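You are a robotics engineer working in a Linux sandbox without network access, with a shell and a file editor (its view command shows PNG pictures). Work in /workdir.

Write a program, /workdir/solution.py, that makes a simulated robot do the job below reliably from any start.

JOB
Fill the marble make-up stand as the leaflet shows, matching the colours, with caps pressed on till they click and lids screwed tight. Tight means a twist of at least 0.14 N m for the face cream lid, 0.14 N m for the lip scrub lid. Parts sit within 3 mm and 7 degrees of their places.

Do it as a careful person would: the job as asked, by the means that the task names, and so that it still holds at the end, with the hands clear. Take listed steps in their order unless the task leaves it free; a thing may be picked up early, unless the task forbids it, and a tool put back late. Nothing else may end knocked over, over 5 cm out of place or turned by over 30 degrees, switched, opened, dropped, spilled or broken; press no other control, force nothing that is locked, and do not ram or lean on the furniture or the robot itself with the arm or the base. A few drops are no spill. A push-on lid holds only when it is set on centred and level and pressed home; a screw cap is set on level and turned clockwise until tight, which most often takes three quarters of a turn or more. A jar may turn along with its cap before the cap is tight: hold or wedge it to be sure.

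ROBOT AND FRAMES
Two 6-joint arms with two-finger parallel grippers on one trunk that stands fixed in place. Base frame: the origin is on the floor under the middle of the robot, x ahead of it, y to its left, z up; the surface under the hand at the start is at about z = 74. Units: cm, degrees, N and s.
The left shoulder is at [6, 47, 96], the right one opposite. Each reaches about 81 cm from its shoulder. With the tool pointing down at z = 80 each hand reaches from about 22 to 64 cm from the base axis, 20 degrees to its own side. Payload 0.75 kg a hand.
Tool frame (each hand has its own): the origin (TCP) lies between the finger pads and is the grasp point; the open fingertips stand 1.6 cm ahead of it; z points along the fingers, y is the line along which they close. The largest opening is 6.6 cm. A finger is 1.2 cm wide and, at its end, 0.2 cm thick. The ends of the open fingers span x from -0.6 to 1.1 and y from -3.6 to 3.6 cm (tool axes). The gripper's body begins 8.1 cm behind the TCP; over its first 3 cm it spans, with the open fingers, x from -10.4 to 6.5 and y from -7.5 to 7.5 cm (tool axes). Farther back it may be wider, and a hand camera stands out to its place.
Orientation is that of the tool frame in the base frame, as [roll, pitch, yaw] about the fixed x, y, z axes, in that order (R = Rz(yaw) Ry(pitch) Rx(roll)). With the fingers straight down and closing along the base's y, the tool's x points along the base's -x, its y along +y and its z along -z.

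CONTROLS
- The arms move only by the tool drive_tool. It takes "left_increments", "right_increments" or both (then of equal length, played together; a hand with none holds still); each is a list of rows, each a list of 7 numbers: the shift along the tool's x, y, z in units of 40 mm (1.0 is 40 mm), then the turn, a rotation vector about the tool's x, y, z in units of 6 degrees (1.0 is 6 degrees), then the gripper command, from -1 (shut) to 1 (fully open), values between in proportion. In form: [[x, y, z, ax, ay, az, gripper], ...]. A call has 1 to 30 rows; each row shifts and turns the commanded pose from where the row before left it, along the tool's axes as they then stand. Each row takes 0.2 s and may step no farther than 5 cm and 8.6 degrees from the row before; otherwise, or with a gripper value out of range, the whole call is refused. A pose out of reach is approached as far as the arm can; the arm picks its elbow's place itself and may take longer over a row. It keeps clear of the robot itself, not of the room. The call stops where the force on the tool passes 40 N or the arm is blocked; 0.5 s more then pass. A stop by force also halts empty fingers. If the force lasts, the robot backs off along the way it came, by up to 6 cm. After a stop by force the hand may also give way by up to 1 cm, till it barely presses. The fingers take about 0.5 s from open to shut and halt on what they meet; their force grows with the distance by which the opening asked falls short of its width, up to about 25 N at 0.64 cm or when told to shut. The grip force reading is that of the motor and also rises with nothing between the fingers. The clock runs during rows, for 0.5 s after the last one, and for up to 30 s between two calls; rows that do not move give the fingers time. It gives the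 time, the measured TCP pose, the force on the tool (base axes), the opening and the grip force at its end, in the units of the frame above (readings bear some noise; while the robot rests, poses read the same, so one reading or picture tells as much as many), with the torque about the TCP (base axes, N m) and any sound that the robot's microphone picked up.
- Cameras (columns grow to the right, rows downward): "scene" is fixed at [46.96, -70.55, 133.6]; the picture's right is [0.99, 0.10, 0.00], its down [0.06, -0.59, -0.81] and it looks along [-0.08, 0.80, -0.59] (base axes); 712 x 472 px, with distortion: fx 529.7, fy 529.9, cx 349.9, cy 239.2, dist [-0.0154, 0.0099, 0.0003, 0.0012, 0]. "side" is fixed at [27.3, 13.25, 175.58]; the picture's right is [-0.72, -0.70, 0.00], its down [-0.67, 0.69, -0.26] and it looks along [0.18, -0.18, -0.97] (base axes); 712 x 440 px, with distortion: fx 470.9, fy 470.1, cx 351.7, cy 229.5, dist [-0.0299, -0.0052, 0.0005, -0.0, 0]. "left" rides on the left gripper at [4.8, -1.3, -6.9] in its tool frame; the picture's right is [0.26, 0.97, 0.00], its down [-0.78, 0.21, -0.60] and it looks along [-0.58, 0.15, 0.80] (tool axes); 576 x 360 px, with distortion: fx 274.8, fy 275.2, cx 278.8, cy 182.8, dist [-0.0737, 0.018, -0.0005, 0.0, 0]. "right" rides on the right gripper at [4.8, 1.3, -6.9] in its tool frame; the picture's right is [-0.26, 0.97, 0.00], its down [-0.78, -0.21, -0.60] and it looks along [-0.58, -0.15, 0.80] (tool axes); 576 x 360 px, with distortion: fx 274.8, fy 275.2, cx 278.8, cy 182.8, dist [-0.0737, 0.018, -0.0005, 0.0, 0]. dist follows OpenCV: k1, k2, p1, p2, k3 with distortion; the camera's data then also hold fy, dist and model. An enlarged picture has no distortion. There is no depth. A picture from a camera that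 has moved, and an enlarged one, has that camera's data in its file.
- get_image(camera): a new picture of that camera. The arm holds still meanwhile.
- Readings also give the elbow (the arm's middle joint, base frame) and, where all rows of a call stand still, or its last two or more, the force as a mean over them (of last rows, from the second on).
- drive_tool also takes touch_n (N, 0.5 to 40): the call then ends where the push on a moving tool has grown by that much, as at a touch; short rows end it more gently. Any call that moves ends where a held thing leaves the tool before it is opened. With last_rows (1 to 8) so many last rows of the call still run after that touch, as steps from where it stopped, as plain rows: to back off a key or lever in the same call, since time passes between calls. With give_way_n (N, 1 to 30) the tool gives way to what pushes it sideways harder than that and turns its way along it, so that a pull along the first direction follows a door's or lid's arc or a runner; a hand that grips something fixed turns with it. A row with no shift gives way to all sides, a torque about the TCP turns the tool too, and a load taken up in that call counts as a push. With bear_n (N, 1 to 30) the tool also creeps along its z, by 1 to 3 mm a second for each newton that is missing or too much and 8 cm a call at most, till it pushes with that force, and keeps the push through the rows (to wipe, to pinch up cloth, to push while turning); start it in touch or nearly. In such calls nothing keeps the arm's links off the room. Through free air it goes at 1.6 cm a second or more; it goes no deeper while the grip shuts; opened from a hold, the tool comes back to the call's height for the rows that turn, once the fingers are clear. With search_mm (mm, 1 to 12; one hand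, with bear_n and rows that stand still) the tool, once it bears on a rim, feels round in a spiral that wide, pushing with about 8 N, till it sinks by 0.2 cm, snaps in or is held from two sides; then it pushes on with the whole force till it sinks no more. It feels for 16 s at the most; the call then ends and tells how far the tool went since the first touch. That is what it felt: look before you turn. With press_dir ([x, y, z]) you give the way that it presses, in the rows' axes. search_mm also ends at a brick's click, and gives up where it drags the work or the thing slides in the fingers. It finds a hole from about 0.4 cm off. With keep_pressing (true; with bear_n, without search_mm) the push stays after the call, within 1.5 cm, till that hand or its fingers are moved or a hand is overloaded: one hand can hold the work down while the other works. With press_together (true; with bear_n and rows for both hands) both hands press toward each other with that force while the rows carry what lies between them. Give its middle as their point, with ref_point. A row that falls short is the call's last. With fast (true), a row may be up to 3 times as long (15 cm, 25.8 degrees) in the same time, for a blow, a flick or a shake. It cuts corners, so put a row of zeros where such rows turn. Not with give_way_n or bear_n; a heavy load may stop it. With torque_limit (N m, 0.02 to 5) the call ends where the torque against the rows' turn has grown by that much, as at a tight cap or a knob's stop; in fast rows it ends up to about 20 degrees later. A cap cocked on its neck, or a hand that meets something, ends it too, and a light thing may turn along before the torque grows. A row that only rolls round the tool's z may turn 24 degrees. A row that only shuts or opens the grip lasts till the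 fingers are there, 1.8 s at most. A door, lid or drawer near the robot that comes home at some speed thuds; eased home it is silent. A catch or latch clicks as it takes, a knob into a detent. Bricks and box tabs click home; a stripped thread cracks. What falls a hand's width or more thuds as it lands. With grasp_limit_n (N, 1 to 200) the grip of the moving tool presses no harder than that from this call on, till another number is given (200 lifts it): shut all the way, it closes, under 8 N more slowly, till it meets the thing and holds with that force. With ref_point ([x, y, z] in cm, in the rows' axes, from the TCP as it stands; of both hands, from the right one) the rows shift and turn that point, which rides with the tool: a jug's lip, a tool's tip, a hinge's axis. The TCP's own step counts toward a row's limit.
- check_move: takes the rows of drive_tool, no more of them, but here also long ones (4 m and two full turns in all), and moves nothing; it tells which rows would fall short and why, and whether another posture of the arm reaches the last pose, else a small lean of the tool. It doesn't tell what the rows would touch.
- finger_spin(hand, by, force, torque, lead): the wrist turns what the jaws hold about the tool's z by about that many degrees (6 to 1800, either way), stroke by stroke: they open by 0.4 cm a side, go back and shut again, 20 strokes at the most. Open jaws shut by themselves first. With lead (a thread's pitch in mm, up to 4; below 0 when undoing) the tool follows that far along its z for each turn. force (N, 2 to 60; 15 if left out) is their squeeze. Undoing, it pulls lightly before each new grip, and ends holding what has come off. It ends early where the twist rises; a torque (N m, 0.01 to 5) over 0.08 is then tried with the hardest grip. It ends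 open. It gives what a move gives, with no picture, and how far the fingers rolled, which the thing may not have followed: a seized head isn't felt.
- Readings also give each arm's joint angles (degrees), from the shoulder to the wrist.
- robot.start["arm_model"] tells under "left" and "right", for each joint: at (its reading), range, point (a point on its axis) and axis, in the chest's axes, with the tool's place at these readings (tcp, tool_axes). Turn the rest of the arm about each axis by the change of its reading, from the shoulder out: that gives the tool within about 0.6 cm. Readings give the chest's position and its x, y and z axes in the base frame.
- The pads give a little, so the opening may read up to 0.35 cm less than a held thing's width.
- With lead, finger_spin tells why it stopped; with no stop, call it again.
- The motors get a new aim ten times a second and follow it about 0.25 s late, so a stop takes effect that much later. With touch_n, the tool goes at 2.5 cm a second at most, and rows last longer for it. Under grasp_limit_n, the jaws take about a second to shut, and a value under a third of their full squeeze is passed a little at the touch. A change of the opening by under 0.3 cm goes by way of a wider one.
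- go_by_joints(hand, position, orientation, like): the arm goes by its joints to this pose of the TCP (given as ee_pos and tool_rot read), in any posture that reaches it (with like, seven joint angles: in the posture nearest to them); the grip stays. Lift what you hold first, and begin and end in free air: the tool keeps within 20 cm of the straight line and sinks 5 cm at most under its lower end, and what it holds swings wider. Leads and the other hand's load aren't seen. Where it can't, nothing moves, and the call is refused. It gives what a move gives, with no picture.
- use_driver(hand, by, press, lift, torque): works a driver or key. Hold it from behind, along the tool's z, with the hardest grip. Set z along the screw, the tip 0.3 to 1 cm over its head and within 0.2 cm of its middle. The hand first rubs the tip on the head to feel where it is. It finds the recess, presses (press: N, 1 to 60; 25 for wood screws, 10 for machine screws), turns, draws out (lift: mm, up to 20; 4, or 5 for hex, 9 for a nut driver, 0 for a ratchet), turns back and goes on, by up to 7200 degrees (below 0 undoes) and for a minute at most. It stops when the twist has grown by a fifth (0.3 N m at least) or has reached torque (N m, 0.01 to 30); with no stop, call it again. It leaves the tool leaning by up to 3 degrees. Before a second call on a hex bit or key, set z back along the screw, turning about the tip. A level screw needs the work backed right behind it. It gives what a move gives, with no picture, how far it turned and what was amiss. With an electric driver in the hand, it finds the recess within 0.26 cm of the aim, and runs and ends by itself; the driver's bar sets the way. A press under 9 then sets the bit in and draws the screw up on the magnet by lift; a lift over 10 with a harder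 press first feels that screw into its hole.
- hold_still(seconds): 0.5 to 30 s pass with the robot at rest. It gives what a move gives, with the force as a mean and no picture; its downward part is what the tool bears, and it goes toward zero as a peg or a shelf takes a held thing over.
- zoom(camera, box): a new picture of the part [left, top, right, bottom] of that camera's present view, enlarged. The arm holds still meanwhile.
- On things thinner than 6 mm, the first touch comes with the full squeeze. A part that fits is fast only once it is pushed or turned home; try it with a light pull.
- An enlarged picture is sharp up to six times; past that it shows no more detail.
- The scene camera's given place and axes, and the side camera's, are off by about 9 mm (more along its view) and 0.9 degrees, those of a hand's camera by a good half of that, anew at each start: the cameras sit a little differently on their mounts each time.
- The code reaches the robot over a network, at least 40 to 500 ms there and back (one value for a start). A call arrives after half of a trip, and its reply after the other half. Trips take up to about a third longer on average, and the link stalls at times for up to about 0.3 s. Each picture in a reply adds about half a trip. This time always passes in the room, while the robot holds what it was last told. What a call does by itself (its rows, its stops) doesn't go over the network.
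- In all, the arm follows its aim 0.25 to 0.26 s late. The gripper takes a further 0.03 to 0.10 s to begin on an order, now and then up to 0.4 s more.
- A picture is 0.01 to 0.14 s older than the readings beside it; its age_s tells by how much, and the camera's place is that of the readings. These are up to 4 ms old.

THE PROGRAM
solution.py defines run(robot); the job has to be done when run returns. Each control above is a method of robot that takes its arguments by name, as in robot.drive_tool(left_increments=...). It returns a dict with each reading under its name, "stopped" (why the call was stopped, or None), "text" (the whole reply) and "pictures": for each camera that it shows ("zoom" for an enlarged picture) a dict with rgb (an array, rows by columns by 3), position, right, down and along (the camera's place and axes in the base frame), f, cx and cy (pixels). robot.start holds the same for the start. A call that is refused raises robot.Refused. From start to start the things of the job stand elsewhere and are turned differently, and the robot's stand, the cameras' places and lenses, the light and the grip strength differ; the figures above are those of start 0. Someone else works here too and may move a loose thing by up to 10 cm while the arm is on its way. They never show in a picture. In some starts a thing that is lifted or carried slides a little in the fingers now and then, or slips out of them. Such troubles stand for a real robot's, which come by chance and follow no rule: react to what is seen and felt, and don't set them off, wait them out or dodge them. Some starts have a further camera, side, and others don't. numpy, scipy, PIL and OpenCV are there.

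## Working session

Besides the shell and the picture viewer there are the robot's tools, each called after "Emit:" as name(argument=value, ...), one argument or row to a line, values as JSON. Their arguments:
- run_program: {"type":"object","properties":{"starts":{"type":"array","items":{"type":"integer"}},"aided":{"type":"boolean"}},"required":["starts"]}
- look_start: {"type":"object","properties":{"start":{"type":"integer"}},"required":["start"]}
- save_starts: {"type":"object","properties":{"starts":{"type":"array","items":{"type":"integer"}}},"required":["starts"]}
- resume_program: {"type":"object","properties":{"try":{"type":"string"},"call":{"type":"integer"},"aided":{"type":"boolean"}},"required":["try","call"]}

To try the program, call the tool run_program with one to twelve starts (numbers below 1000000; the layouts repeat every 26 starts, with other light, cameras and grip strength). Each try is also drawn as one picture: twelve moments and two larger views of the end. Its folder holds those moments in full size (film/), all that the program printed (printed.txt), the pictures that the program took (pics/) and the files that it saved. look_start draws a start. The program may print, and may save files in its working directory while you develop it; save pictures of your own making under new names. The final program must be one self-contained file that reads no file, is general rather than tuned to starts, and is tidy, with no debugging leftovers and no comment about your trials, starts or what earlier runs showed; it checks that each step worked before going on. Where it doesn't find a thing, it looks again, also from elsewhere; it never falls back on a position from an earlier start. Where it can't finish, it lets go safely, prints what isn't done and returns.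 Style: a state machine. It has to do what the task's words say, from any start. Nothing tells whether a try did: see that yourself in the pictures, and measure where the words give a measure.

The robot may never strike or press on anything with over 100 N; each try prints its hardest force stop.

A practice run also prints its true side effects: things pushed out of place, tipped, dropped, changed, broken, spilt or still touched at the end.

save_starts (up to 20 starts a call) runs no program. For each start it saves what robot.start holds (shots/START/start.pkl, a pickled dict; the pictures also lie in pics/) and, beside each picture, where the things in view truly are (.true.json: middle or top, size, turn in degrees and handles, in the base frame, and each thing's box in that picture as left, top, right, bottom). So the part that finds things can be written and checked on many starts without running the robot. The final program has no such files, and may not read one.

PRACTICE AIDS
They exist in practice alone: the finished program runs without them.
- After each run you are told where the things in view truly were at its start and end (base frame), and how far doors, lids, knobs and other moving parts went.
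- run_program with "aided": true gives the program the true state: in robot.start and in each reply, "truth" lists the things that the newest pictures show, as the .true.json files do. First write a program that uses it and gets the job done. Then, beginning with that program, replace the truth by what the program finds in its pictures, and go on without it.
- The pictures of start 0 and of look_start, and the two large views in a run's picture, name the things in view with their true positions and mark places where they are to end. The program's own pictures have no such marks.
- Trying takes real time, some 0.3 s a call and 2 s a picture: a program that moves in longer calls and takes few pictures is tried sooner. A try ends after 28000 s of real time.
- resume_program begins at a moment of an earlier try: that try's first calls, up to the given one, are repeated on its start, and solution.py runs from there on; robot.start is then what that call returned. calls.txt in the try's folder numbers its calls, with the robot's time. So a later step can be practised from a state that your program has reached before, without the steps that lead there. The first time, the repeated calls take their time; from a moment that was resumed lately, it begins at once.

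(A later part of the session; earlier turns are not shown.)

View /workdir/pics/scenes.png

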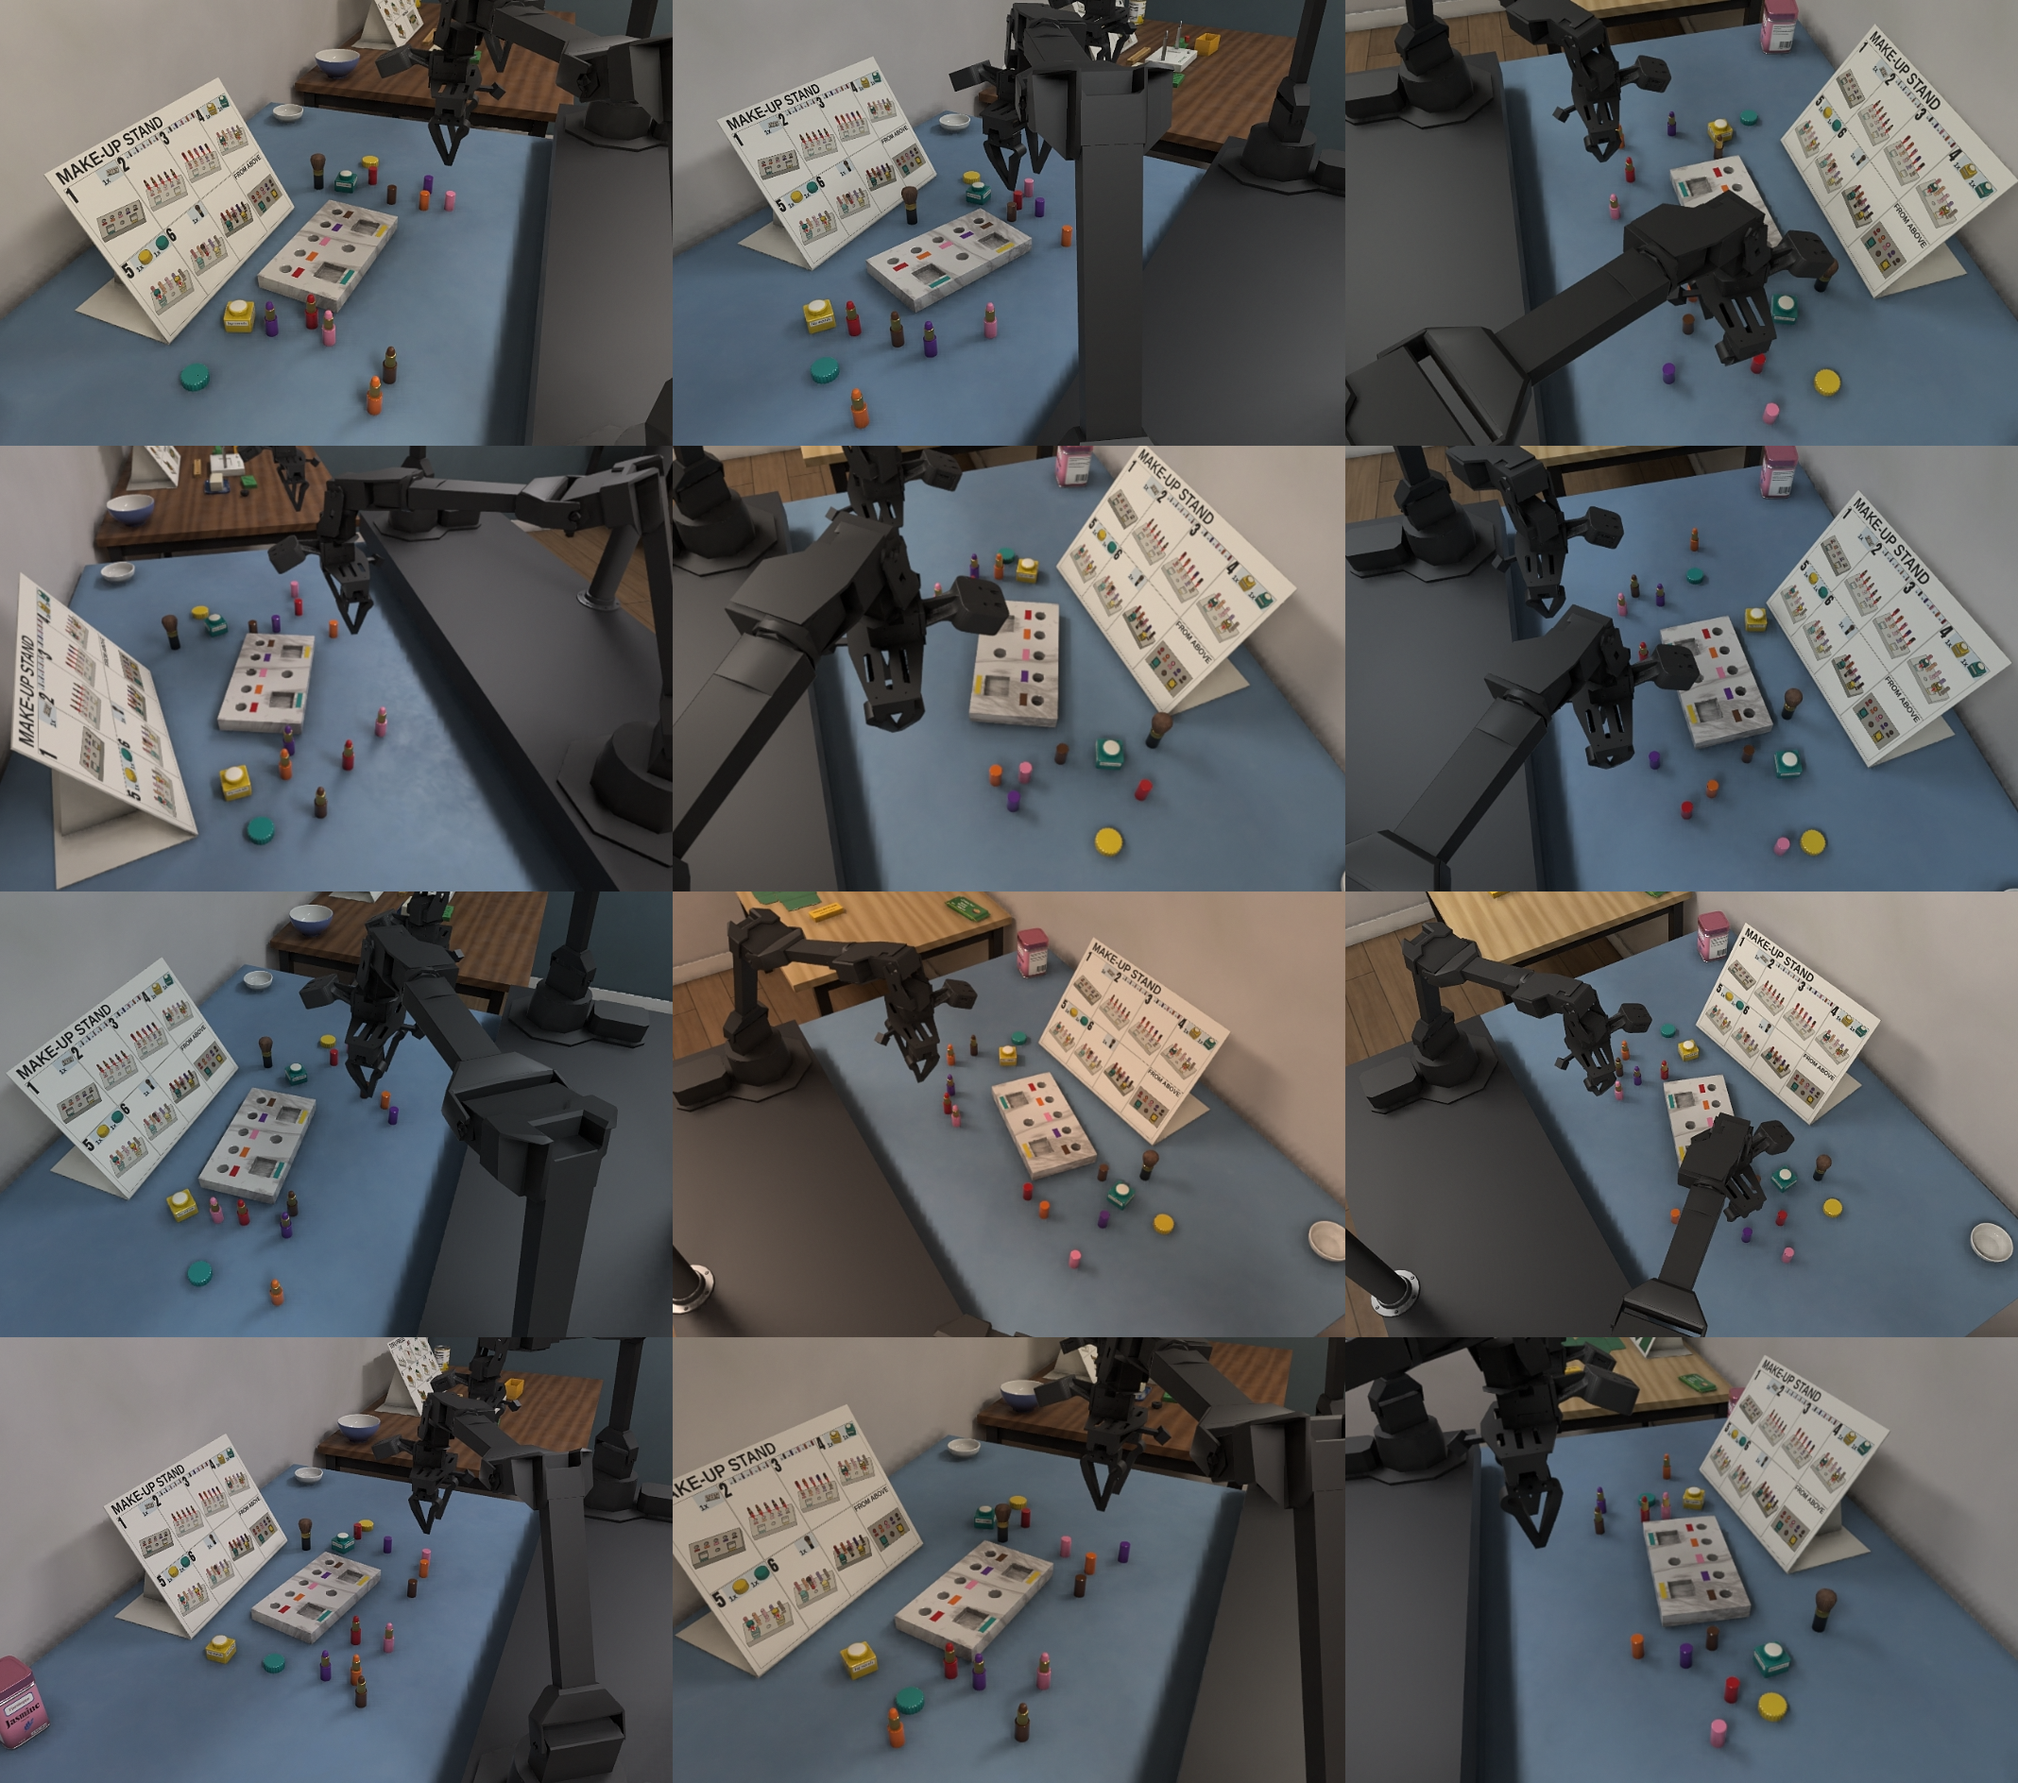

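```bash
cd /workdir; cat > solution.py <<'E'
import numpy as np, time
def run(robot):
    for box in ([40,80,320,360],[60,150,190,280],[150,100,290,230],[110,240,230,350],[190,170,320,290],[265,200,425,340],[225,300,365,380],[320,155,440,225],[360,355,440,445],[180,370,240,425]):
        t=time.time()
        r=robot.zoom(camera='scene',box=box)
        p=r['pictures']['zoom']
        print(box,p['rgb'].shape,{k:v for k,v in p.items() if k!='rgb'},r.get('time_s'),time.time()-t)
    print(r['text'], list(r))
    r=robot.get_image(camera='left'); print(r['text'], list(r))
    r=robot.zoom(camera='left',box=[120,230,360,360]); print(r['pictures']['zoom']['rgb'].shape)
    r=robot.drive_tool(left_increments=[[0,0,0,0,0,0,-1]]*3,right_increments=[[0,0,0,0,0,0,-0.3]]*3); print(r['text'], list(r), list(r['pictures']))
    r=robot.get_image(camera='left')
    r=robot.get_image(camera='right')
    r=robot.check_move(left_increments=[[-5,0,0,0,0,0,1],[-5,0,0,0,0,0,1]]); print(r)
    print([m for m in dir(robot) if not m.startswith('_')])
E
```

```text
(no output)
```

Emit:
run_program(
  starts=[1],
  aided=true,
)

```text
start 1: the program ran to its end; ended at 3 s after 16 calls; force stops 0; side effects: none; picture: runs/003_start1/film.png
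truly, at the start (base frame, cm): marble make-up stand middle [53.4, 6.4, 75.5], turned -96.0 degrees; red lipstick middle [50.3, 24.2, 77.2], turned -84.0 degrees; orange lipstick middle [36.5, 36.0, 77.2], turned -80.0 degrees; pink lipstick middle [46.5, 26.6, 77.2], turned -94.0 degrees; purple lipstick middle [55.5, 27.8, 77.2], turned -111.0 degrees; brown lipstick middle [36.0, 30.4, 77.2], turned -90.0 degrees; face cream pot middle [59.5, -18.3, 75.8], turned -85.0 degrees; lip scrub pot middle [61.2, 27.6, 75.8], turned -71.0 degrees; powder brush middle [65.3, -16.4, 78.1], turned -78.0 degrees; red lipstick cap middle [54.7, -22.4, 75.9], turned -97.0 degrees; orange lipstick cap middle [41.4, -15.6, 75.9], turned -62.0 degrees; pink lipstick cap middle [36.4, -17.2, 75.9], turned -85.0 degrees; purple lipstick cap middle [42.1, -22.3, 75.9], turned -70.0 degrees; brown lipstick cap middle [48.4, -15.7, 75.9], turned -84.0 degrees; face cream lid middle [61.6, 40.0, 74.7], turned -87.0 degrees; lip scrub lid middle [57.8, -30.6, 74.7], turned -89.0 degrees
truly, at the end (base frame, cm): marble make-up stand middle [53.4, 6.4, 75.5], turned -96.0 degrees; red lipstick middle [50.3, 24.2, 77.2], turned -84.0 degrees; orange lipstick middle [36.5, 36.0, 77.2], turned -80.0 degrees; pink lipstick middle [46.5, 26.6, 77.2], turned -94.0 degrees; purple lipstick middle [55.5, 27.8, 77.2], turned -111.0 degrees; brown lipstick middle [36.0, 30.4, 77.2], turned -90.0 degrees; face cream pot middle [59.5, -18.3, 75.8], turned -85.0 degrees; lip scrub pot middle [61.2, 27.6, 75.8], turned -71.0 degrees; powder brush middle [65.3, -16.4, 78.1], turned -78.0 degrees; red lipstick cap middle [54.7, -22.4, 75.9], turned -97.0 degrees; orange lipstick cap middle [41.4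, -15.6, 75.9], turned -62.0 degrees; pink lipstick cap middle [36.4, -17.2, 75.9], turned -85.0 degrees; purple lipstick cap middle [42.1, -22.3, 75.9], turned -70.0 degrees; brown lipstick cap middle [48.4, -15.7, 75.9], turned -84.0 degrees; face cream lid middle [61.6, 40.0, 74.7], turned -87.0 degrees; lip scrub lid middle [57.8, -30.6, 74.7], turned -89.0 degrees
ched; short by 9.8 cm and 0.0 degrees; no clear posture reaches the last pose from here)', 'left hand would fall short': 'row 1, 2 (row 1: the arm is stretched; short by 9.8 cm and 0.0 degrees; no clear posture reaches the last pose from here)', 'truth': [{'name': 'marble make-up stand', 'centre': [53.4, 6.4, 75.5], 'size': [27.0, 15.0, 3.0], 'yaw': -96.0, 'tilt': 0, 'foot_top_z': [74.0, 77.0]}, {'name': 'red lipstick', 'centre': [50.3, 24.2, 77.2], 'size': [2.0, 2.0, 6.3], 'yaw': -84.0, 'tilt': 0, 'foot_top_z': [74.0, 80.3]}, {'name': 'orange lipstick', 'centre': [36.5, 36.0, 77.2], 'size': [2.0, 2.0, 6.3], 'yaw': -80.0, 'tilt': 0, 'foot_top_z': [74.0, 80.3]}, {'name': 'pink lipstick', 'centre': [46.5, 26.6, 77.2], 'size': [2.0, 2.0, 6.3], 'yaw': -94.0, 'tilt': 0, 'foot_top_z': [74.0, 80.3]}, {'name': 'purple lipstick', 'centre': [55.5, 27.8, 77.2], 'size': [2.0, 2.0, 6.3], 'yaw': -111.0, 'tilt': 0, 'foot_top_z': [74.0, 80.3]}, {'name': 'brown lipstick', 'centre': [36.0, 30.4, 77.2], 'size': [2.0, 2.0, 6.3], 'yaw': -90.0, 'tilt': 0, 'foot_top_z': [74.0, 80.3]}, {'name': 'face cream pot', 'centre': [59.5, -18.3, 75.8], 'size': [4.2, 4.2, 3.7], 'yaw': -85.0, 'tilt': 0, 'foot_top_z': [74.0, 77.7]}, {'name': 'lip scrub pot', 'centre': [61.2, 27.6, 75.8], 'size': [4.2, 4.2, 3.7], 'yaw': -71.0, 'tilt': 0, 'foot_top_z': [74.0, 77.7]}, {'name': 'powder brush', 'centre': [65.3, -16.4, 78.1], 'size': [3.3, 3.3, 8.1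], 'yaw': -78.0, 'tilt': 0, 'foot_top_z': [74.0, 82.1]}, {'name': 'red lipstick cap', 'centre': [54.7, -22.4, 75.9], 'size': [2.0, 2.0, 3.8], 'yaw': -97.0, 'tilt': 0, 'foot_top_z': [74.0, 77.8]}, {'name': 'orange lipstick cap', 'centre': [41.4, -15.6, 75.9], 'size': [2.0, 2.0, 3.8], 'yaw': -62.0, 'tilt': 0, 'foot_top_z': [74.0, 77.8]}, {'name': 'pink lipstick cap', 'centre': [36.4, -17.2, 75.9], 'size': [2.0, 2.0, 3.8], 'yaw': -85.0, 'tilt': 0, 'foot_top_z': [74.0, 77.8]}, {'name': 'purple lipstick cap', 'centre': [42.1, -22.3, 75.9], 'size': [2.0, 2.0, 3.8], 'yaw': -70.0, 'tilt': 0, 'foot_top_z': [74.0, 77.8]}, {'name': 'brown lipstick cap', 'centre': [48.4, -15.7, 75.9], 'size': [2.0, 2.0, 3.8], 'yaw': -84.0, 'tilt': 0, 'foot_top_z': [74.0, 77.8]}, {'name': 'face cream lid', 'centre': [61.6, 40.0, 74.7], 'size': [3.9, 3.9, 1.5], 'yaw': -87.0, 'tilt': 0, 'foot_top_z': [74.0, 75.5]}, {'name': 'lip scrub lid', 'centre': [57.8, -30.6, 74.7], 'size': [3.9, 3.9, 1.5], 'yaw': -89.0, 'tilt': 0, 'foot_top_z': [74.0, 75.5]}], 'pictures': {}}
['Refused', 'start']
```

```bash
cd /workdir; ls runs/003_start1 runs/003_start1/pics; cut -c1-900 runs/003_start1/printed.txt | head -90; cat runs/003_start1/calls.txt
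```

```text
runs/003_start1:
calls.txt
film
film.png
pics
printed.txt
solution.py

runs/003_start1/pics:
000_left.json
000_left.png
000_right.json
000_right.png
000_scene.json
000_scene.png
000_side.json
000_side.png
001_zoom.json
001_zoom.png
002_zoom.json
002_zoom.png
003_zoom.json
003_zoom.png
004_zoom.json
004_zoom.png
005_zoom.json
005_zoom.png
006_zoom.json
006_zoom.png
007_zoom.json
007_zoom.png
008_zoom.json
008_zoom.png
009_zoom.json
009_zoom.png
010_zoom.json
010_zoom.png
011_left.json
011_left.png
012_zoom.json
012_zoom.png
014_left.json
014_left.png
015_right.json
015_right.png
[40, 80, 320, 360] (475, 712, 3) {'position': array([ 24.55,  79.95, 134.98]), 'right': array([-0.9433, -0.3319,  0.    ]), 'down': array([-0.1864,  0.5297, -0.8275]), 'along': array([ 0.2746, -0.7806, -0.5615]), 'f': 970.3, 'cx': 619.2, 'cy': 269.9, 'age_s': 0.092} None 1.6456036567687988
[60, 150, 190, 280] (475, 712, 3) {'position': array([ 24.55,  79.95, 134.98]), 'right': array([-0.9433, -0.3319,  0.    ]), 'down': array([-0.1864,  0.5297, -0.8275]), 'along': array([ 0.2746, -0.7806, -0.5615]), 'f': 2091.2, 'cx': 1176.5, 'cy': 325.8, 'age_s': 0.078} None 1.0541126728057861
[150, 100, 290, 230] (475, 712, 3) {'position': array([ 24.55,  79.95, 134.98]), 'right': array([-0.9433, -0.3319,  0.    ]), 'down': array([-0.1864,  0.5297, -0.8275]), 'along': array([ 0.2746, -0.7806, -0.5615]), 'f': 2093.8, 'cx': 829.9, 'cy': 508.0, 'age_s': 0.111} None 1.015251874923706
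[110, 240, 230, 350] (475, 712, 3) {'position': array([ 24.55,  79.95, 134.98]), 'right': array([-0.9433, -0.3319,  0.    ]), 'down': array([-0.1864,  0.5297, -0.8275]), 'along': array([ 0.2746, -0.7806, -0.5615]), 'f': 2475.2, 'cx': 1132.1, 'cy': -3.3, 'age_s': 0.087} None 0.9898989200592041
[190, 170, 320, 290] (475, 712, 3) {'position': array([ 24.55,  79.95, 134.98]), 'right': array([-0.9433, -0.3319,  0.    ]), 'down': array([-0.1864,  0.5297, -0.8275]), 'along': array([ 0.2746, -0.7806, -0.5615]), 'f': 2272.5, 'cx': 731.2, 'cy': 273.6, 'age_s': 0.073} None 1.2218337059020996
[265, 200, 425, 340] (475, 712, 3) {'position': array([ 24.55,  79.95, 134.98]), 'right': array([-0.9433, -0.3319,  0.    ]), 'down': array([-0.1864,  0.5297, -0.8275]), 'along': array([ 0.2746, -0.7806, -0.5615]), 'f': 1950.4, 'cx': 372.7, 'cy': 132.8, 'age_s': 0.059} None 1.2597990036010742
[225, 300, 365, 380] (475, 712, 3) {'position': array([ 24.55,  79.95, 134.98]), 'right': array([-0.9433, -0.3319,  0.    ]), 'down': array([-0.1864,  0.5297, -0.8275]), 'along': array([ 0.2746, -0.7806, -0.5615]), 'f': 2922.1, 'cx': 635.5, 'cy': -275.0, 'age_s': 0.112} None 1.0972509384155273
[320, 155, 440, 225] (475, 712, 3) {'position': array([ 24.55,  79.95, 134.98]), 'right': array([-0.9433, -0.3319,  0.    ]), 'down': array([-0.1864,  0.5297, -0.8275]), 'along': array([ 0.2746, -0.7806, -0.5615]), 'f': 3413.5, 'cx': 177.5, 'cy': 529.2, 'age_s': 0.088} None 1.2286133766174316
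[360, 355, 440, 445] (475, 712, 3) {'position': array([ 24.55,  79.95, 134.98]), 'right': array([-0.9433, -0.3319,  0.    ]), 'down': array([-0.1864,  0.5297, -0.8275]), 'along': array([ 0.2746, -0.7806, -0.5615]), 'f': 3029.3, 'cx': 92.4, 'cy': -609.8, 'age_s': 0.064} None 1.0579066276550293
[180, 370, 240, 425] (475, 712, 3) {'position': array([ 24.55,  79.95, 134.98]), 'right': array([-0.9433, -0.3319,  0.    ]), 'down': array([-0.1864,  0.5297, -0.8275]), 'along': array([ 0.2746, -0.7806, -0.5615]), 'f': 4935.7, 'cx': 1559.6, 'cy': -1123.3, 'age_s': 0.107} None 1.1864278316497803
8.58 times; it has an f, cx and cy of its own ['stopped', 'text', '8.58 times; it has an f, cx and cy of its own', 'truth', 'pictures']
taken ['stopped', 'text', 'taken', 'truth', 'pictures']
(358, 576, 3)
time_s: 3.0
left_ee_pos: [34.46, 7.69, 100.15]
left_tool_rot: [179.0, -0.7, 179.7]
left_contact_force: [3.1, -5.0, 1.9]
left_mean force: [3.69, -4.56, 2.13]
left_torque: [0.08, 0.11, -0.03]
left_opening: 0.02
left_grip_force: 25.8
left_joint angles: [54.1, 27.1, 0.0, 62.7, 0.0, 91.5, 53.8]
left_elbow: [16.96, 31.49, 120.09]
right_ee_pos: [31.06, -16.81, 106.03]
right_tool_rot: [-179.0, -0.9, -179.8]
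right_contact_force: [-2.2, -0.5, -0.6]
right_mean force: [-1.72, -1.84, -0.96]
right_torque: [-0.15, 0.04, -0.05]
right_opening: 2.29
right_grip_force: 0.0
right_joint angles: [50.2, 7.3, 0.0, 80.8, 0.1, 93.2, 50.0]
right_elbow: [12.1, -39.48, 124.95]
left joints allow a turn about the tool's z of: [220.0, -120.0]
right joints allow a turn about the tool's z of: [120.0, -220.0]
chest position: [0.02, -0.01, 95.99]
chest axes: [[1.0, 0.0, 0.0], [0.0, 1.0, 0.0], [0.0, 0.0, 1.0]] ['stopped', 'text', 'time_s', 'left_ee_pos', 'left_tool_rot', 'left_contact_force', 'left_mean force', 'left_torque', 'left_opening', 'left_grip_force', 'left_joint angles', 'left_elbow', 'right_ee_pos', 'right_tool_rot', 'right_contact_force', 'right_mean force', 'right_torque', 'right_opening', 'right_grip_force', 'right_joint angles', 'right_elbow', "left joints allow a turn about the tool's z of", "right joints allow a turn about the tool's z of", 'chest position', 'chest axes', 'truth', 'pictures'] []
{'stopped': None, 'text': 'left hand would fall short: row 1, 2 (row 1: the arm is stretched; short by 9.8 cm and 0.0 degrees; no clear posture reaches the last pose from here)', 'left hand would fall short': 'row 1, 2 (row 1: the arm is stretched; short by 9.8 cm and 0.0 degrees; no clear posture reaches the last pose from here)', 'truth': [{'name': 'marble make-up stand', 'centre': [53.4, 6.4, 75.5], 'size': [27.0, 15.0, 3.0], 'yaw': -96.0, 'tilt': 0, 'foot_top_z': [74.0, 77.0]}, {'name': 'red lipstick', 'centre': [50.3, 24.2, 77.2], 'size': [2.0, 2.0, 6.3], 'yaw': -84.0, 'tilt': 0, 'foot_top_z': [74.0, 80.3]}, {'name': 'orange lipstick', 'centre': [36.5, 36.0, 77.2], 'size': [2.0, 2.0, 6.3], 'yaw': -80.0, 'tilt': 0, 'foot_top_z': [74.0, 80.3]}, {'name': 'pink lipstick', 'centre': [46.5, 26.6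, 77.2], 'size': [2.0, 2.0, 6.3], 'yaw': -94.0, 'tilt': 0, 'foot_top_z': [74.0, 80.3]}, {'name'
['Refused', 'start']
1 0.1 s zoom
2 0.2 s zoom
3 0.3 s zoom
4 0.4 s zoom
5 0.5 s zoom
6 0.7 s zoom
7 0.8 s zoom
8 0.9 s zoom
9 1.0 s zoom
10 1.1 s zoom
11 1.2 s get_image
12 1.3 s zoom
13 3.0 s drive_tool
14 3.0 s get_image
15 3.1 s get_image
16 3.3 s check_move
```

View /workdir/runs/003_start1/pics/001_zoom.png

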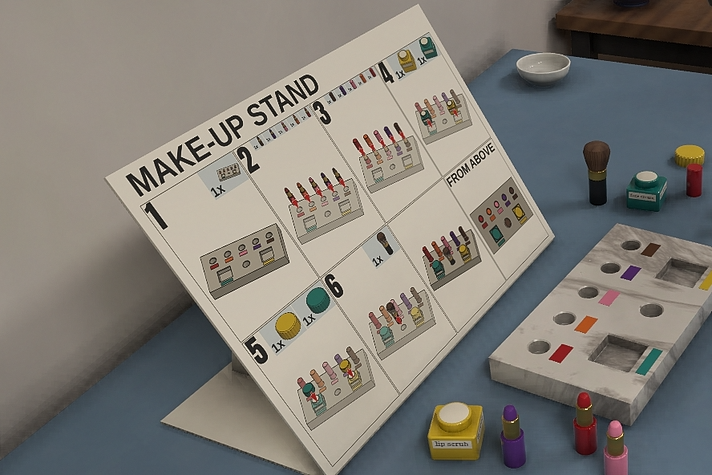

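```bash
cd /workdir; cat > mont.py <<'E'
import sys
from PIL import Image
def mont(files,out,cols=2,scale=1.0):
    ims=[Image.open(f).convert('RGB') for f in files]
    w=int(max(i.width for i in ims)*scale);h=int(max(i.height for i in ims)*scale)
    W=Image.new('RGB',(w*cols,h*((len(ims)+cols-1)//cols)))
    for k,i in enumerate(ims): W.paste(i.resize((int(i.width*scale),int(i.height*scale)),Image.LANCZOS),((k%cols)*w,(k//cols)*h))
    W.save(out)
if __name__=='__main__':
    mont(sys.argv[4:],sys.argv[1],int(sys.argv[2]),float(sys.argv[3]))
E
P=runs/003_start1/pics; python3 mont.py pics/a.png 2 1 $P/00[2-5]_zoom.png; python3 mont.py pics/b.png 2 1 $P/00[6-9]_zoom.png $P/010_zoom.png $P/012_zoom.png; python3 mont.py pics/c.png 2 1 $P/011_left.png $P/014_left.png $P/000_right.png $P/015_right.png
```

```text
(no output)
```

View /workdir/pics/a.png

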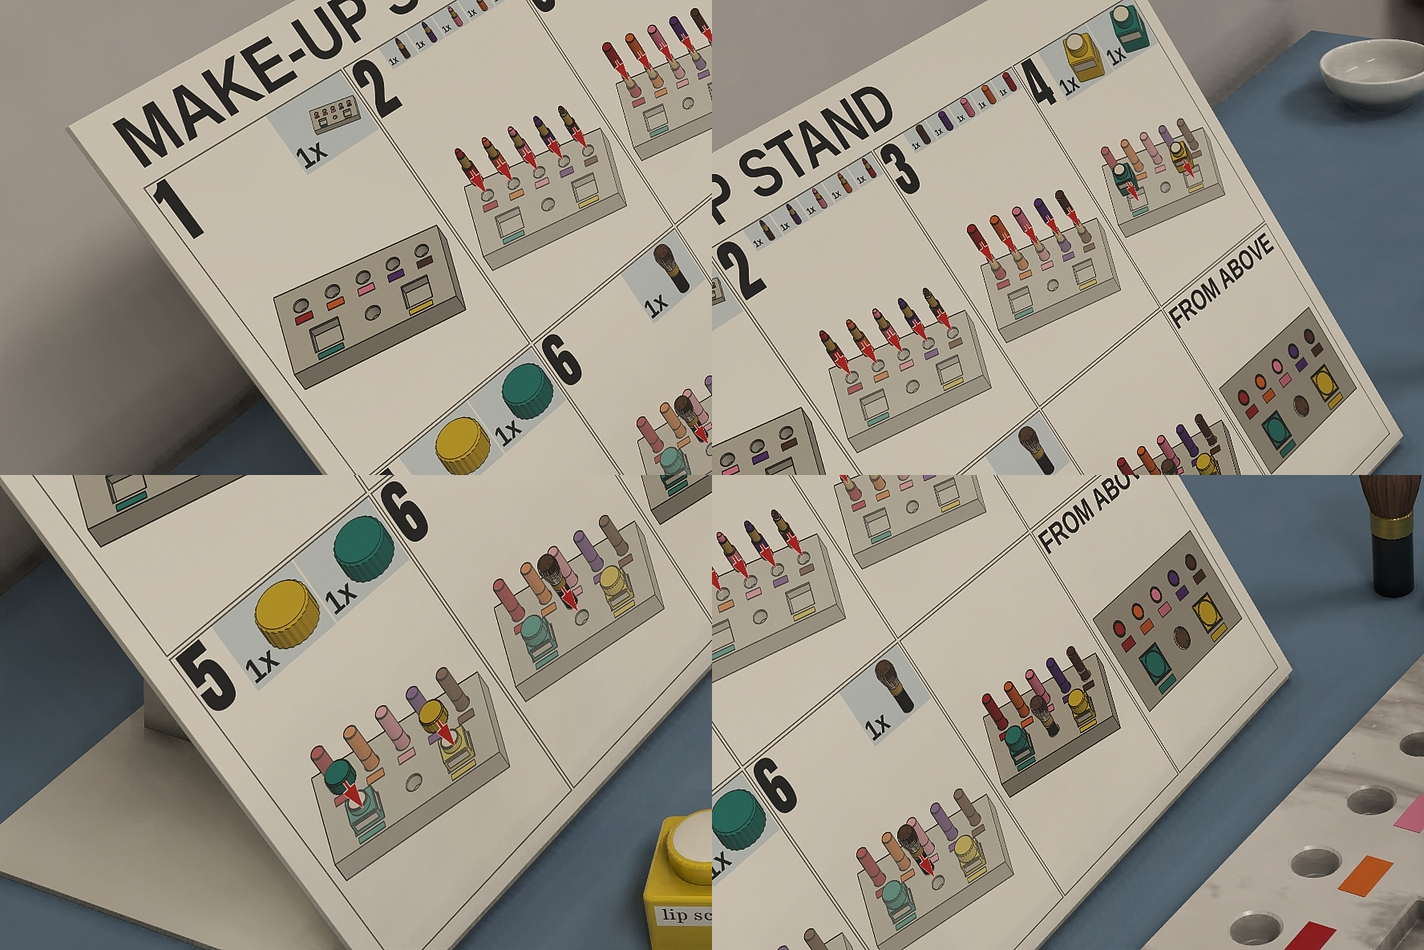

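View /workdir/pics/b.png

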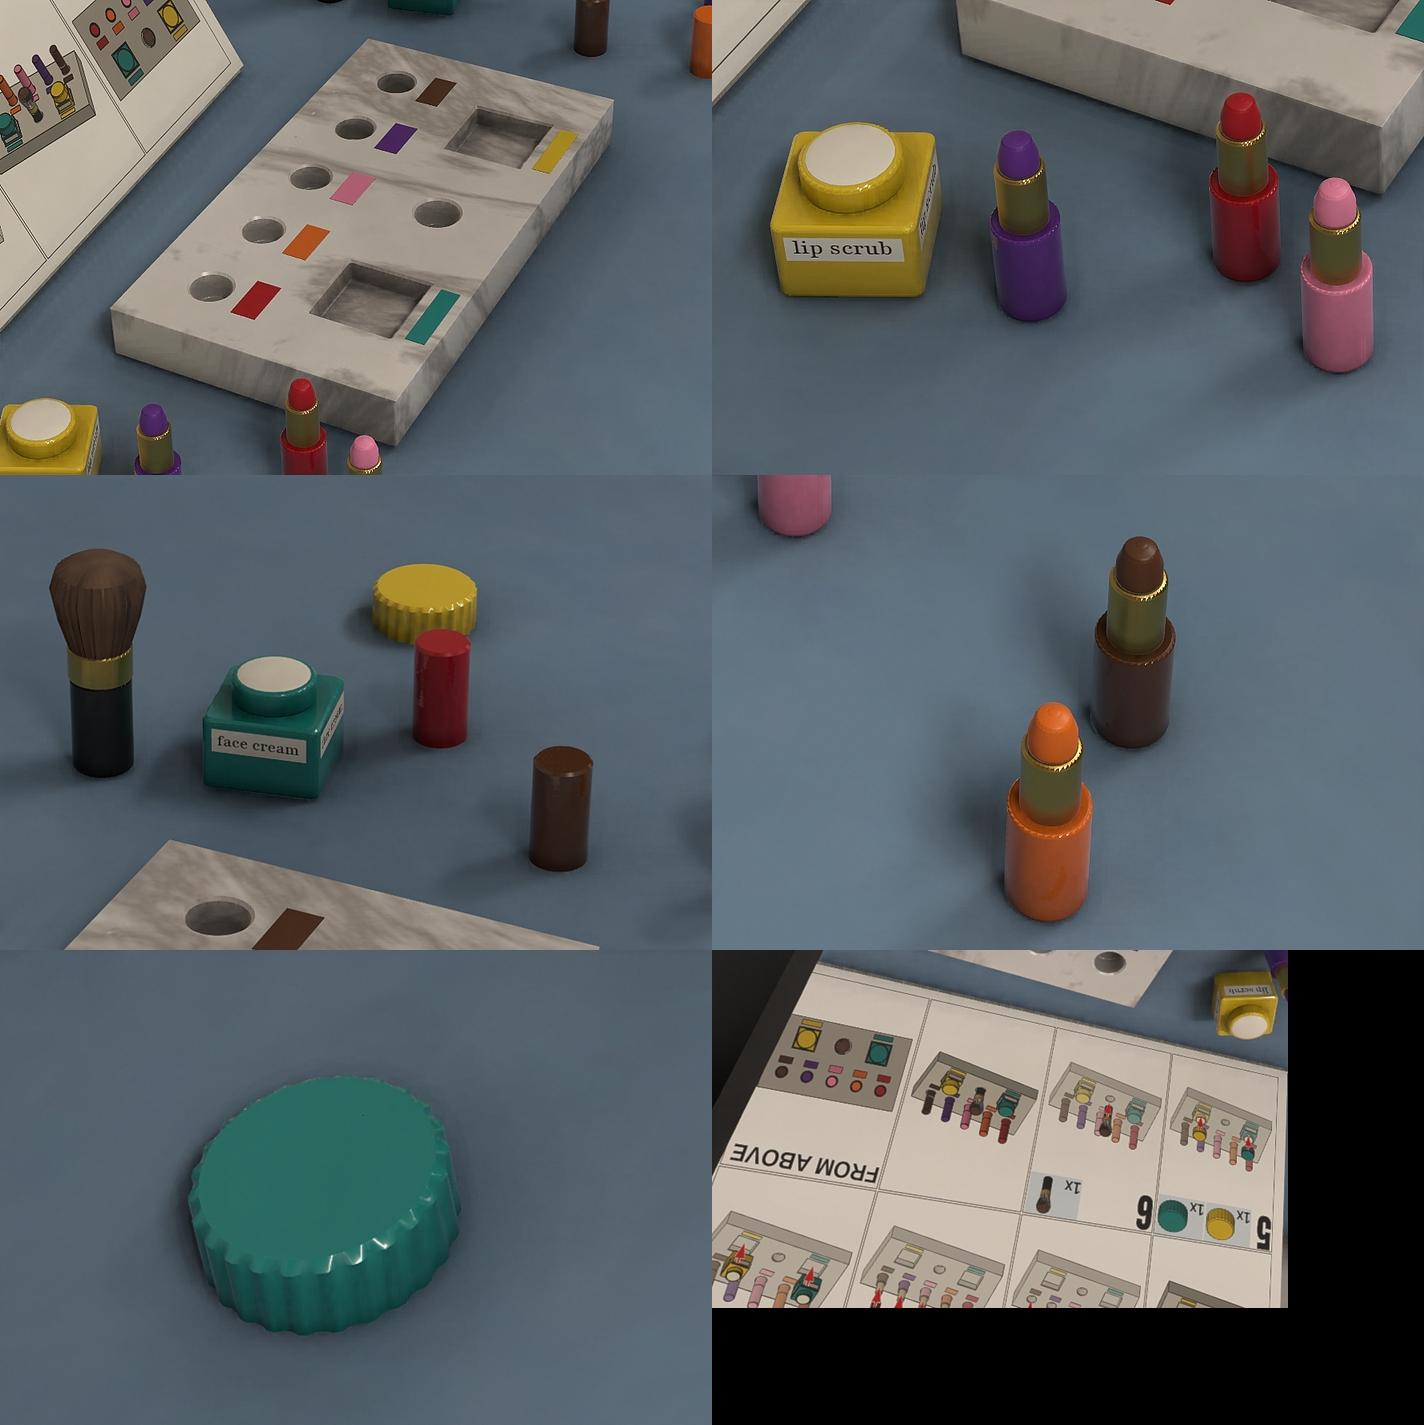

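View /workdir/pics/c.png

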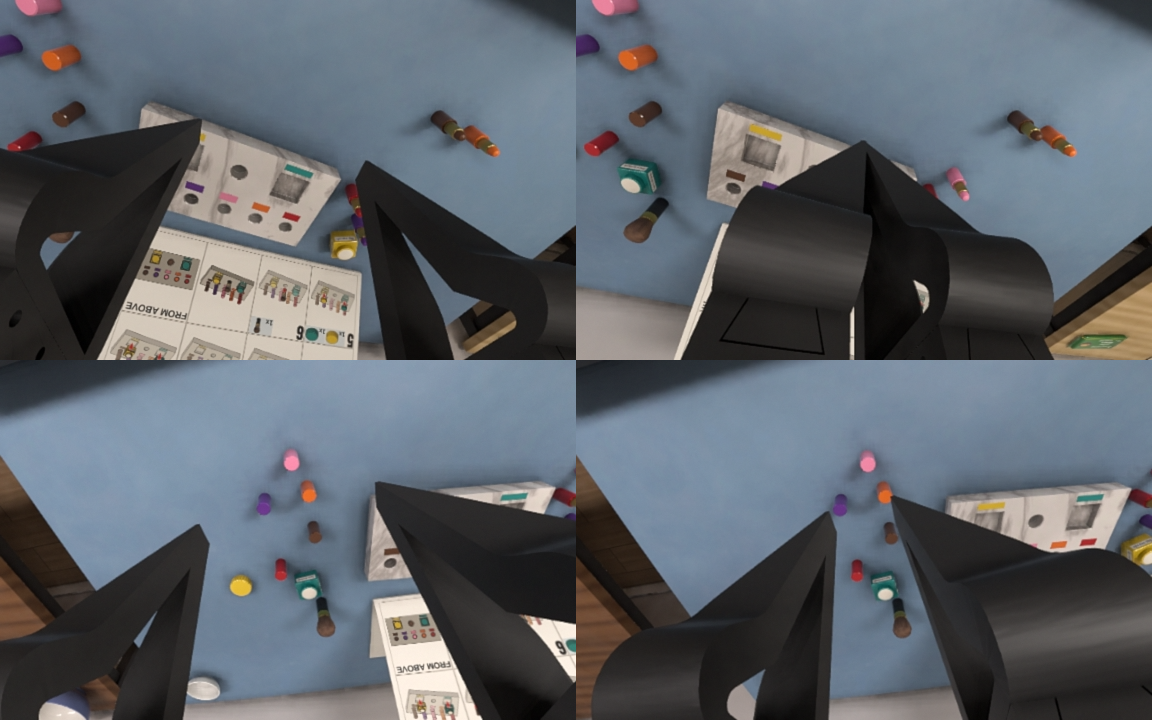

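```bash
cd /workdir; mkdir -p exp; cat > exp/base.py <<'E'
import numpy as np, time, pickle, json
from scipy.spatial.transform import Rotation as Rot
np.set_printoptions(precision=2,suppress=True,linewidth=170)
DOWN=np.diag([-1.,1,-1])
def rpy(a): return Rot.from_euler('xyz',a,degrees=True).as_matrix()
def down(yaw=0,pitch=0,roll=0): return Rot.from_euler('z',yaw,degrees=True).as_matrix()@Rot.from_euler('yx',[pitch,roll],degrees=True).as_matrix()@DOWN
class Rig:
    def __init__(s,robot):
        s.robot=robot; s.r=robot.start; s.log=[]
        s.cmd={h:s.pose(h) for h in('left','right')}
        s.g={h:1.0 for h in('left','right')}
    def pose(s,h): return np.array(s.r[h+'_ee_pos']),rpy(s.r[h+'_tool_rot'])
    def rows(s,h,p,R,step=3.0,ang=7,n=None,g=None):
        p0,R0=s.cmd[h]; p=np.array(p,float)
        rv=Rot.from_matrix(R0.T@R).as_rotvec()
        n=n or max(1,int(np.ceil(max(np.linalg.norm(p-p0)/step,np.degrees(np.linalg.norm(rv))/ang))))
        if g is not None: s.g[h]=g
        out=[];Rk=R0
        for i in range(n):
            out.append([*(Rk.T@(p-p0)/n/4),*(np.degrees(rv)/n/6),s.g[h]]); Rk=Rk@Rot.from_rotvec(rv/n).as_matrix()
        s.cmd[h]=(p,R)
        return [[float(v) for v in r] for r in out]
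    def go(s,h,p,R=None,step=3.0,ang=7,n=None,g=None,still=0,quiet=False,**kw):
        R=s.cmd[h][1] if R is None else R
        rows=s.rows(h,p,R,step,ang,n,g)+[[0,0,0,0,0,0,s.g[h]]]*still
        for i in range(0,len(rows),30):
            s.r=s.robot.drive_tool(**{h+'_increments':rows[i:i+30]},**kw)
        q,Q=s.pose(h)
        s.log.append(dict(kind='go',h=h,cmd=s.cmd[h],r={k:v for k,v in s.r.items() if k!='pictures'}))
        if not quiet: print(h,'t',s.r['time_s'],'cmd',np.array(p,float),'err',q-p,'rot',np.degrees(Rot.from_matrix(Q@R.T).as_rotvec()),'F',s.r[h+'_contact_force'],'op',s.r[h+'_opening'],s.r['stopped'])
    def shot(s,cam,box=None,tag=''):
        r=s.robot.get_image(camera=cam) if box is None else s.robot.zoom(camera=cam,box=[float(b) for b in box])
        p=r['pictures'][cam if box is None else 'zoom']
        s.log.append(dict(kind='pic',cam=cam,tag=tag,pic=p,truth=r.get('truth'),r={k:v for k,v in s.r.items() if k!='pictures'}))
        return p
    def save(s,name='log.pkl'): pickle.dump(dict(start=s.robot.start,log=s.log),open(name,'wb'))
def project(p,X):
    X=np.atleast_2d(X)-p['position']; z=X@p['along']
    return np.c_[p['cx']+p['f']*(X@p['right'])/z,p['cy']+p['f']*(X@p['down'])/z]
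def boxat(p,X,rad):
    u=project(p,X)[0]; w=p['f']*rad/((np.array(X)-p['position'])@p['along'])
    return [u[0]-w*1.5,u[1]-w,u[0]+w*1.5,u[1]+w]
E
cat > exp/e1.py <<'E'
def run(robot):
    g=Rig(robot); S=robot.start['pictures']
    g.go('right',[30,-40,100],down(0))
    g.go('left',[40,6,98],down(0))
    for i in range(3): g.go('left',g.cmd['left'][0])
    g.shot('left',tag='a'); g.shot('left',[0,0,576,360],tag='a')
    for d in ([.1,0,0],)*5+([-.1,0,0],)*8+([0,.1,0],)*5+([0,-.1,0],)*8+([0,0,-.1],)*5+([0,0,.1],)*8:
        g.go('left',g.cmd['left'][0]+d)
    g.go('left',[46,6,92],down(0)); g.shot('left',[0,0,576,360],tag='b')
    g.go('left',[54,6,92],down(0)); g.shot('left',[0,0,576,360],tag='b')
    g.go('left',[58,6,92],down(0)); g.shot('left',[0,0,576,360],tag='b')
    g.go('left',[58,12,86],down(0)); g.shot('left',[0,0,576,360],tag='b')
    g.go('left',[58,0,86],down(0)); g.shot('left',[0,0,576,360],tag='b')
    g.go('left',[50,0,86],down(0)); g.shot('left',[0,0,576,360],tag='b')
    g.go('left',[50,12,86],down(0)); g.shot('left',[0,0,576,360],tag='b')
    g.go('left',[36,0,84],down(0)); g.shot('scene',boxat(S['scene'],[36,0,90],10),tag='finger')
    g.go('left',[36,0,84],down(-85)); g.shot('scene',boxat(S['scene'],[36,0,90],10),tag='finger')
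    g.go('left',[36,0,84],down(-85),g=-.3,still=3); g.shot('scene',boxat(S['scene'],[36,0,90],10),tag='finger')
    g.shot('scene',boxat(S['scene'],[36,0,84],4),tag='finger')
    g.go('left',[30,35,100],down(0),g=1)
    g.shot('side',boxat(S['side'],[52.9,5.9,77],15),tag='stand')
    g.shot('scene',boxat(S['scene'],[52.9,5.9,77],11),tag='stand')
    g.save()
E
cat exp/base.py exp/e1.py > solution.py
```

```text
(no output)
```

Emit:
run_program(
  starts=[0],
  aided=true,
)

```text
start 0: the program ran to its end; ended at 69 s after 70 calls; force stops 0; side effects: none; picture: runs/004_start0/film.png
truly, at the start (base frame, cm): marble make-up stand middle [52.9, 5.9, 75.5], turned -91.0 degrees; red lipstick middle [51.1, 24.5, 77.2], turned -82.0 degrees; orange lipstick middle [45.9, 38.1, 77.2], turned -74.0 degrees; pink lipstick middle [46.2, 25.4, 77.2], turned -76.0 degrees; purple lipstick middle [51.9, 34.8, 77.2], turned -117.0 degrees; brown lipstick middle [38.4, 29.7, 77.2], turned -88.0 degrees; face cream pot middle [67.5, -19.4, 75.8], turned -56.0 degrees; lip scrub pot middle [60.6, 29.3, 75.8], turned -83.0 degrees; powder brush middle [59.7, -17.6, 78.1], turned -110.0 degrees; red lipstick cap middle [61.2, -24.9, 75.9], turned -61.0 degrees; orange lipstick cap middle [42.8, -17.0, 75.9], turned -65.0 degrees; pink lipstick cap middle [43.9, -26.6, 75.9], turned -105.0 degrees; purple lipstick cap middle [37.2, -16.3, 75.9], turned -104.0 degrees; brown lipstick cap middle [49.4, -10.9, 75.9], turned -71.0 degrees; face cream lid middle [57.4, 36.7, 74.7], turned -109.0 degrees; lip scrub lid middle [55.1, -27.8, 74.7], turned -83.0 degrees
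truly, at the end (base frame, cm): marble make-up stand middle [52.9, 5.9, 75.5], turned -91.0 degrees; red lipstick middle [51.1, 24.5, 77.2], turned -82.0 degrees; orange lipstick middle [45.9, 38.1, 77.2], turned -74.0 degrees; pink lipstick middle [46.2, 25.4, 77.2], turned -76.0 degrees; purple lipstick middle [51.9, 34.8, 77.2], turned -117.0 degrees; brown lipstick middle [38.4, 29.7, 77.2], turned -88.0 degrees; face cream pot middle [67.5, -19.4, 75.8], turned -56.0 degrees; lip scrub pot middle [60.6, 29.3, 75.8], turned -83.0 degrees; powder brush middle [59.7, -17.6, 78.1], turned -110.0 degrees; red lipstick cap middle [61.2, -24.9, 75.9], turned -61.0 degrees; orange lipstick cap middle [42.8, -17.0, 75.9], turned -65.0 degrees; pink lipstick cap middle [43.9, -26.6, 75.9], turned -105.0 degrees; purple lipstick cap middle [37.2, -16.3, 75.9], turned -104.0 degrees; brown lipstick cap middle [49.4, -10.9, 75.9], turned -71.0 degrees; face cream lid middle [57.4, 36.7, 74.7], turned -109.0 degrees; lip scrub lid middle [55.1, -27.8, 74.7], turned -83.0 degrees
 cmd [39.7  5.7 97.8] err [0.16 0.15 0.44] rot [-0.4 -0.3  0.1] F [-1.7, 1.3, 2.0] op 6.59 None
left t 35.0 cmd [39.7  5.7 97.7] err [0.17 0.13 0.52] rot [-0.5 -0.3 -0. ] F [-2.5, 4.2, -0.8] op 6.59 None
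left t 35.9 cmd [39.7  5.7 97.6] err [0.2  0.09 0.58] rot [-0.5 -0.4 -0. ] F [-1.4, 2.8, 1.3] op 6.59 None
left t 36.8 cmd [39.7  5.7 97.5] err [0.19 0.09 0.44] rot [-0.4 -0.3 -0. ] F [2.2, -3.3, 3.6] op 6.59 None
left t 37.8 cmd [39.7  5.7 97.6] err [0.17 0.1  0.29] rot [-0.4 -0.3 -0. ] F [-1.6, 2.6, -0.3] op 6.59 None
left t 38.7 cmd [39.7  5.7 97.7] err [0.1  0.17 0.18] rot [-0.1 -0.1 -0. ] F [-9.6, 13.3, -4.0] op 6.59 None
left t 39.7 cmd [39.7  5.7 97.8] err [0.08 0.19 0.09] rot [-0.1 -0.   0. ] F [-10.8, 11.7, -3.6] op 6.59 None
left t 40.6 cmd [39.7  5.7 97.9] err [0.06 0.21 0.02] rot [-0. -0.  0.] F [-7.8, 11.7, -3.1] op 6.59 None
left t 41.5 cmd [39.7  5.7 98. ] err [0.11 0.16 0.26] rot [-0.2 -0.1 -0. ] F [-10.9, 13.1, -4.0] op 6.59 None
left t 42.5 cmd [39.7  5.7 98.1] err [0.08 0.15 0.24] rot [-0.1 -0.1 -0. ] F [-9.2, 12.9, -2.6] op 6.59 None
left t 43.4 cmd [39.7  5.7 98.2] err [0.06 0.17 0.15] rot [-0.1 -0.   0. ] F [-10.6, 13.1, -4.0] op 6.59 None
left t 44.4 cmd [39.7  5.7 98.3] err [0.02 0.21 0.19] rot [-0. -0.  0.] F [-9.3, 12.1, -4.1] op 6.59 None
left t 45.7 cmd [46.  6. 92.] err [-0.33 -0.01  0.11] rot [-0.  -0.   0.1] F [-13.6, 13.3, -3.0] op 6.59 None
left t 47.1 cmd [54.  6. 92.] err [-6.6  -0.06 -0.1 ] rot [0.1 0.3 0.1] F [-6.1, 4.7, 1.4] op 6.59 None
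left t 48.4 cmd [58.  6. 92.] err [-10.44  -0.22   0.19] rot [-0.4 -0.2 -0. ] F [0.3, -0.9, 1.7] op 6.59 None
left t 50.2 cmd [58. 12. 86.] err [-10.36  -0.04  -0.8 ] rot [0.2 0.6 0.1] F [12.2, -12.1, -3.1] op 6.59 None
left t 51.9 cmd [58.  0. 86.] err [-10.38   4.28   0.16] rot [-0.2  0.2 -0.1] F [-6.0, 6.5, 1.3] op 6.59 None
left t 53.8 cmd [50.  0. 86.] err [-10.36   4.1   -0.72] rot [ 0.2  0.4 -0.2] F [10.0, -13.0, -3.1] op 6.59 None
left t 55.7 cmd [50. 12. 86.] err [-10.49   4.04  -0.61] rot [0.2 0.5 0.1] F [7.5, -7.2, -4.4] op 6.59 None
left t 58.2 cmd [36.  0. 84.] err [-10.36   4.42   0.07] rot [-0.2 -0.4 -0.2] F [-4.1, 9.5, 0.7] op 6.59 None
left t 61.9 cmd [36.  0. 84.] err [-10.27   4.27   0.07] rot [-0.16 -0.42  0.6 ] F [-2.3, 4.4, 1.3] op 6.59 None
left t 64.0 cmd [36.  0. 84.] err [-10.24   4.3    0.06] rot [-0.05 -0.51  0.3 ] F [0.0, 1.0, 0.8] op 2.3 None
left t 67.9 cmd [ 30.  35. 100.] err [-10.37   4.11  -0.16] rot [-1.   -0.6  -0.41] F [2.9, -3.0, 3.2] op 6.6 None
```

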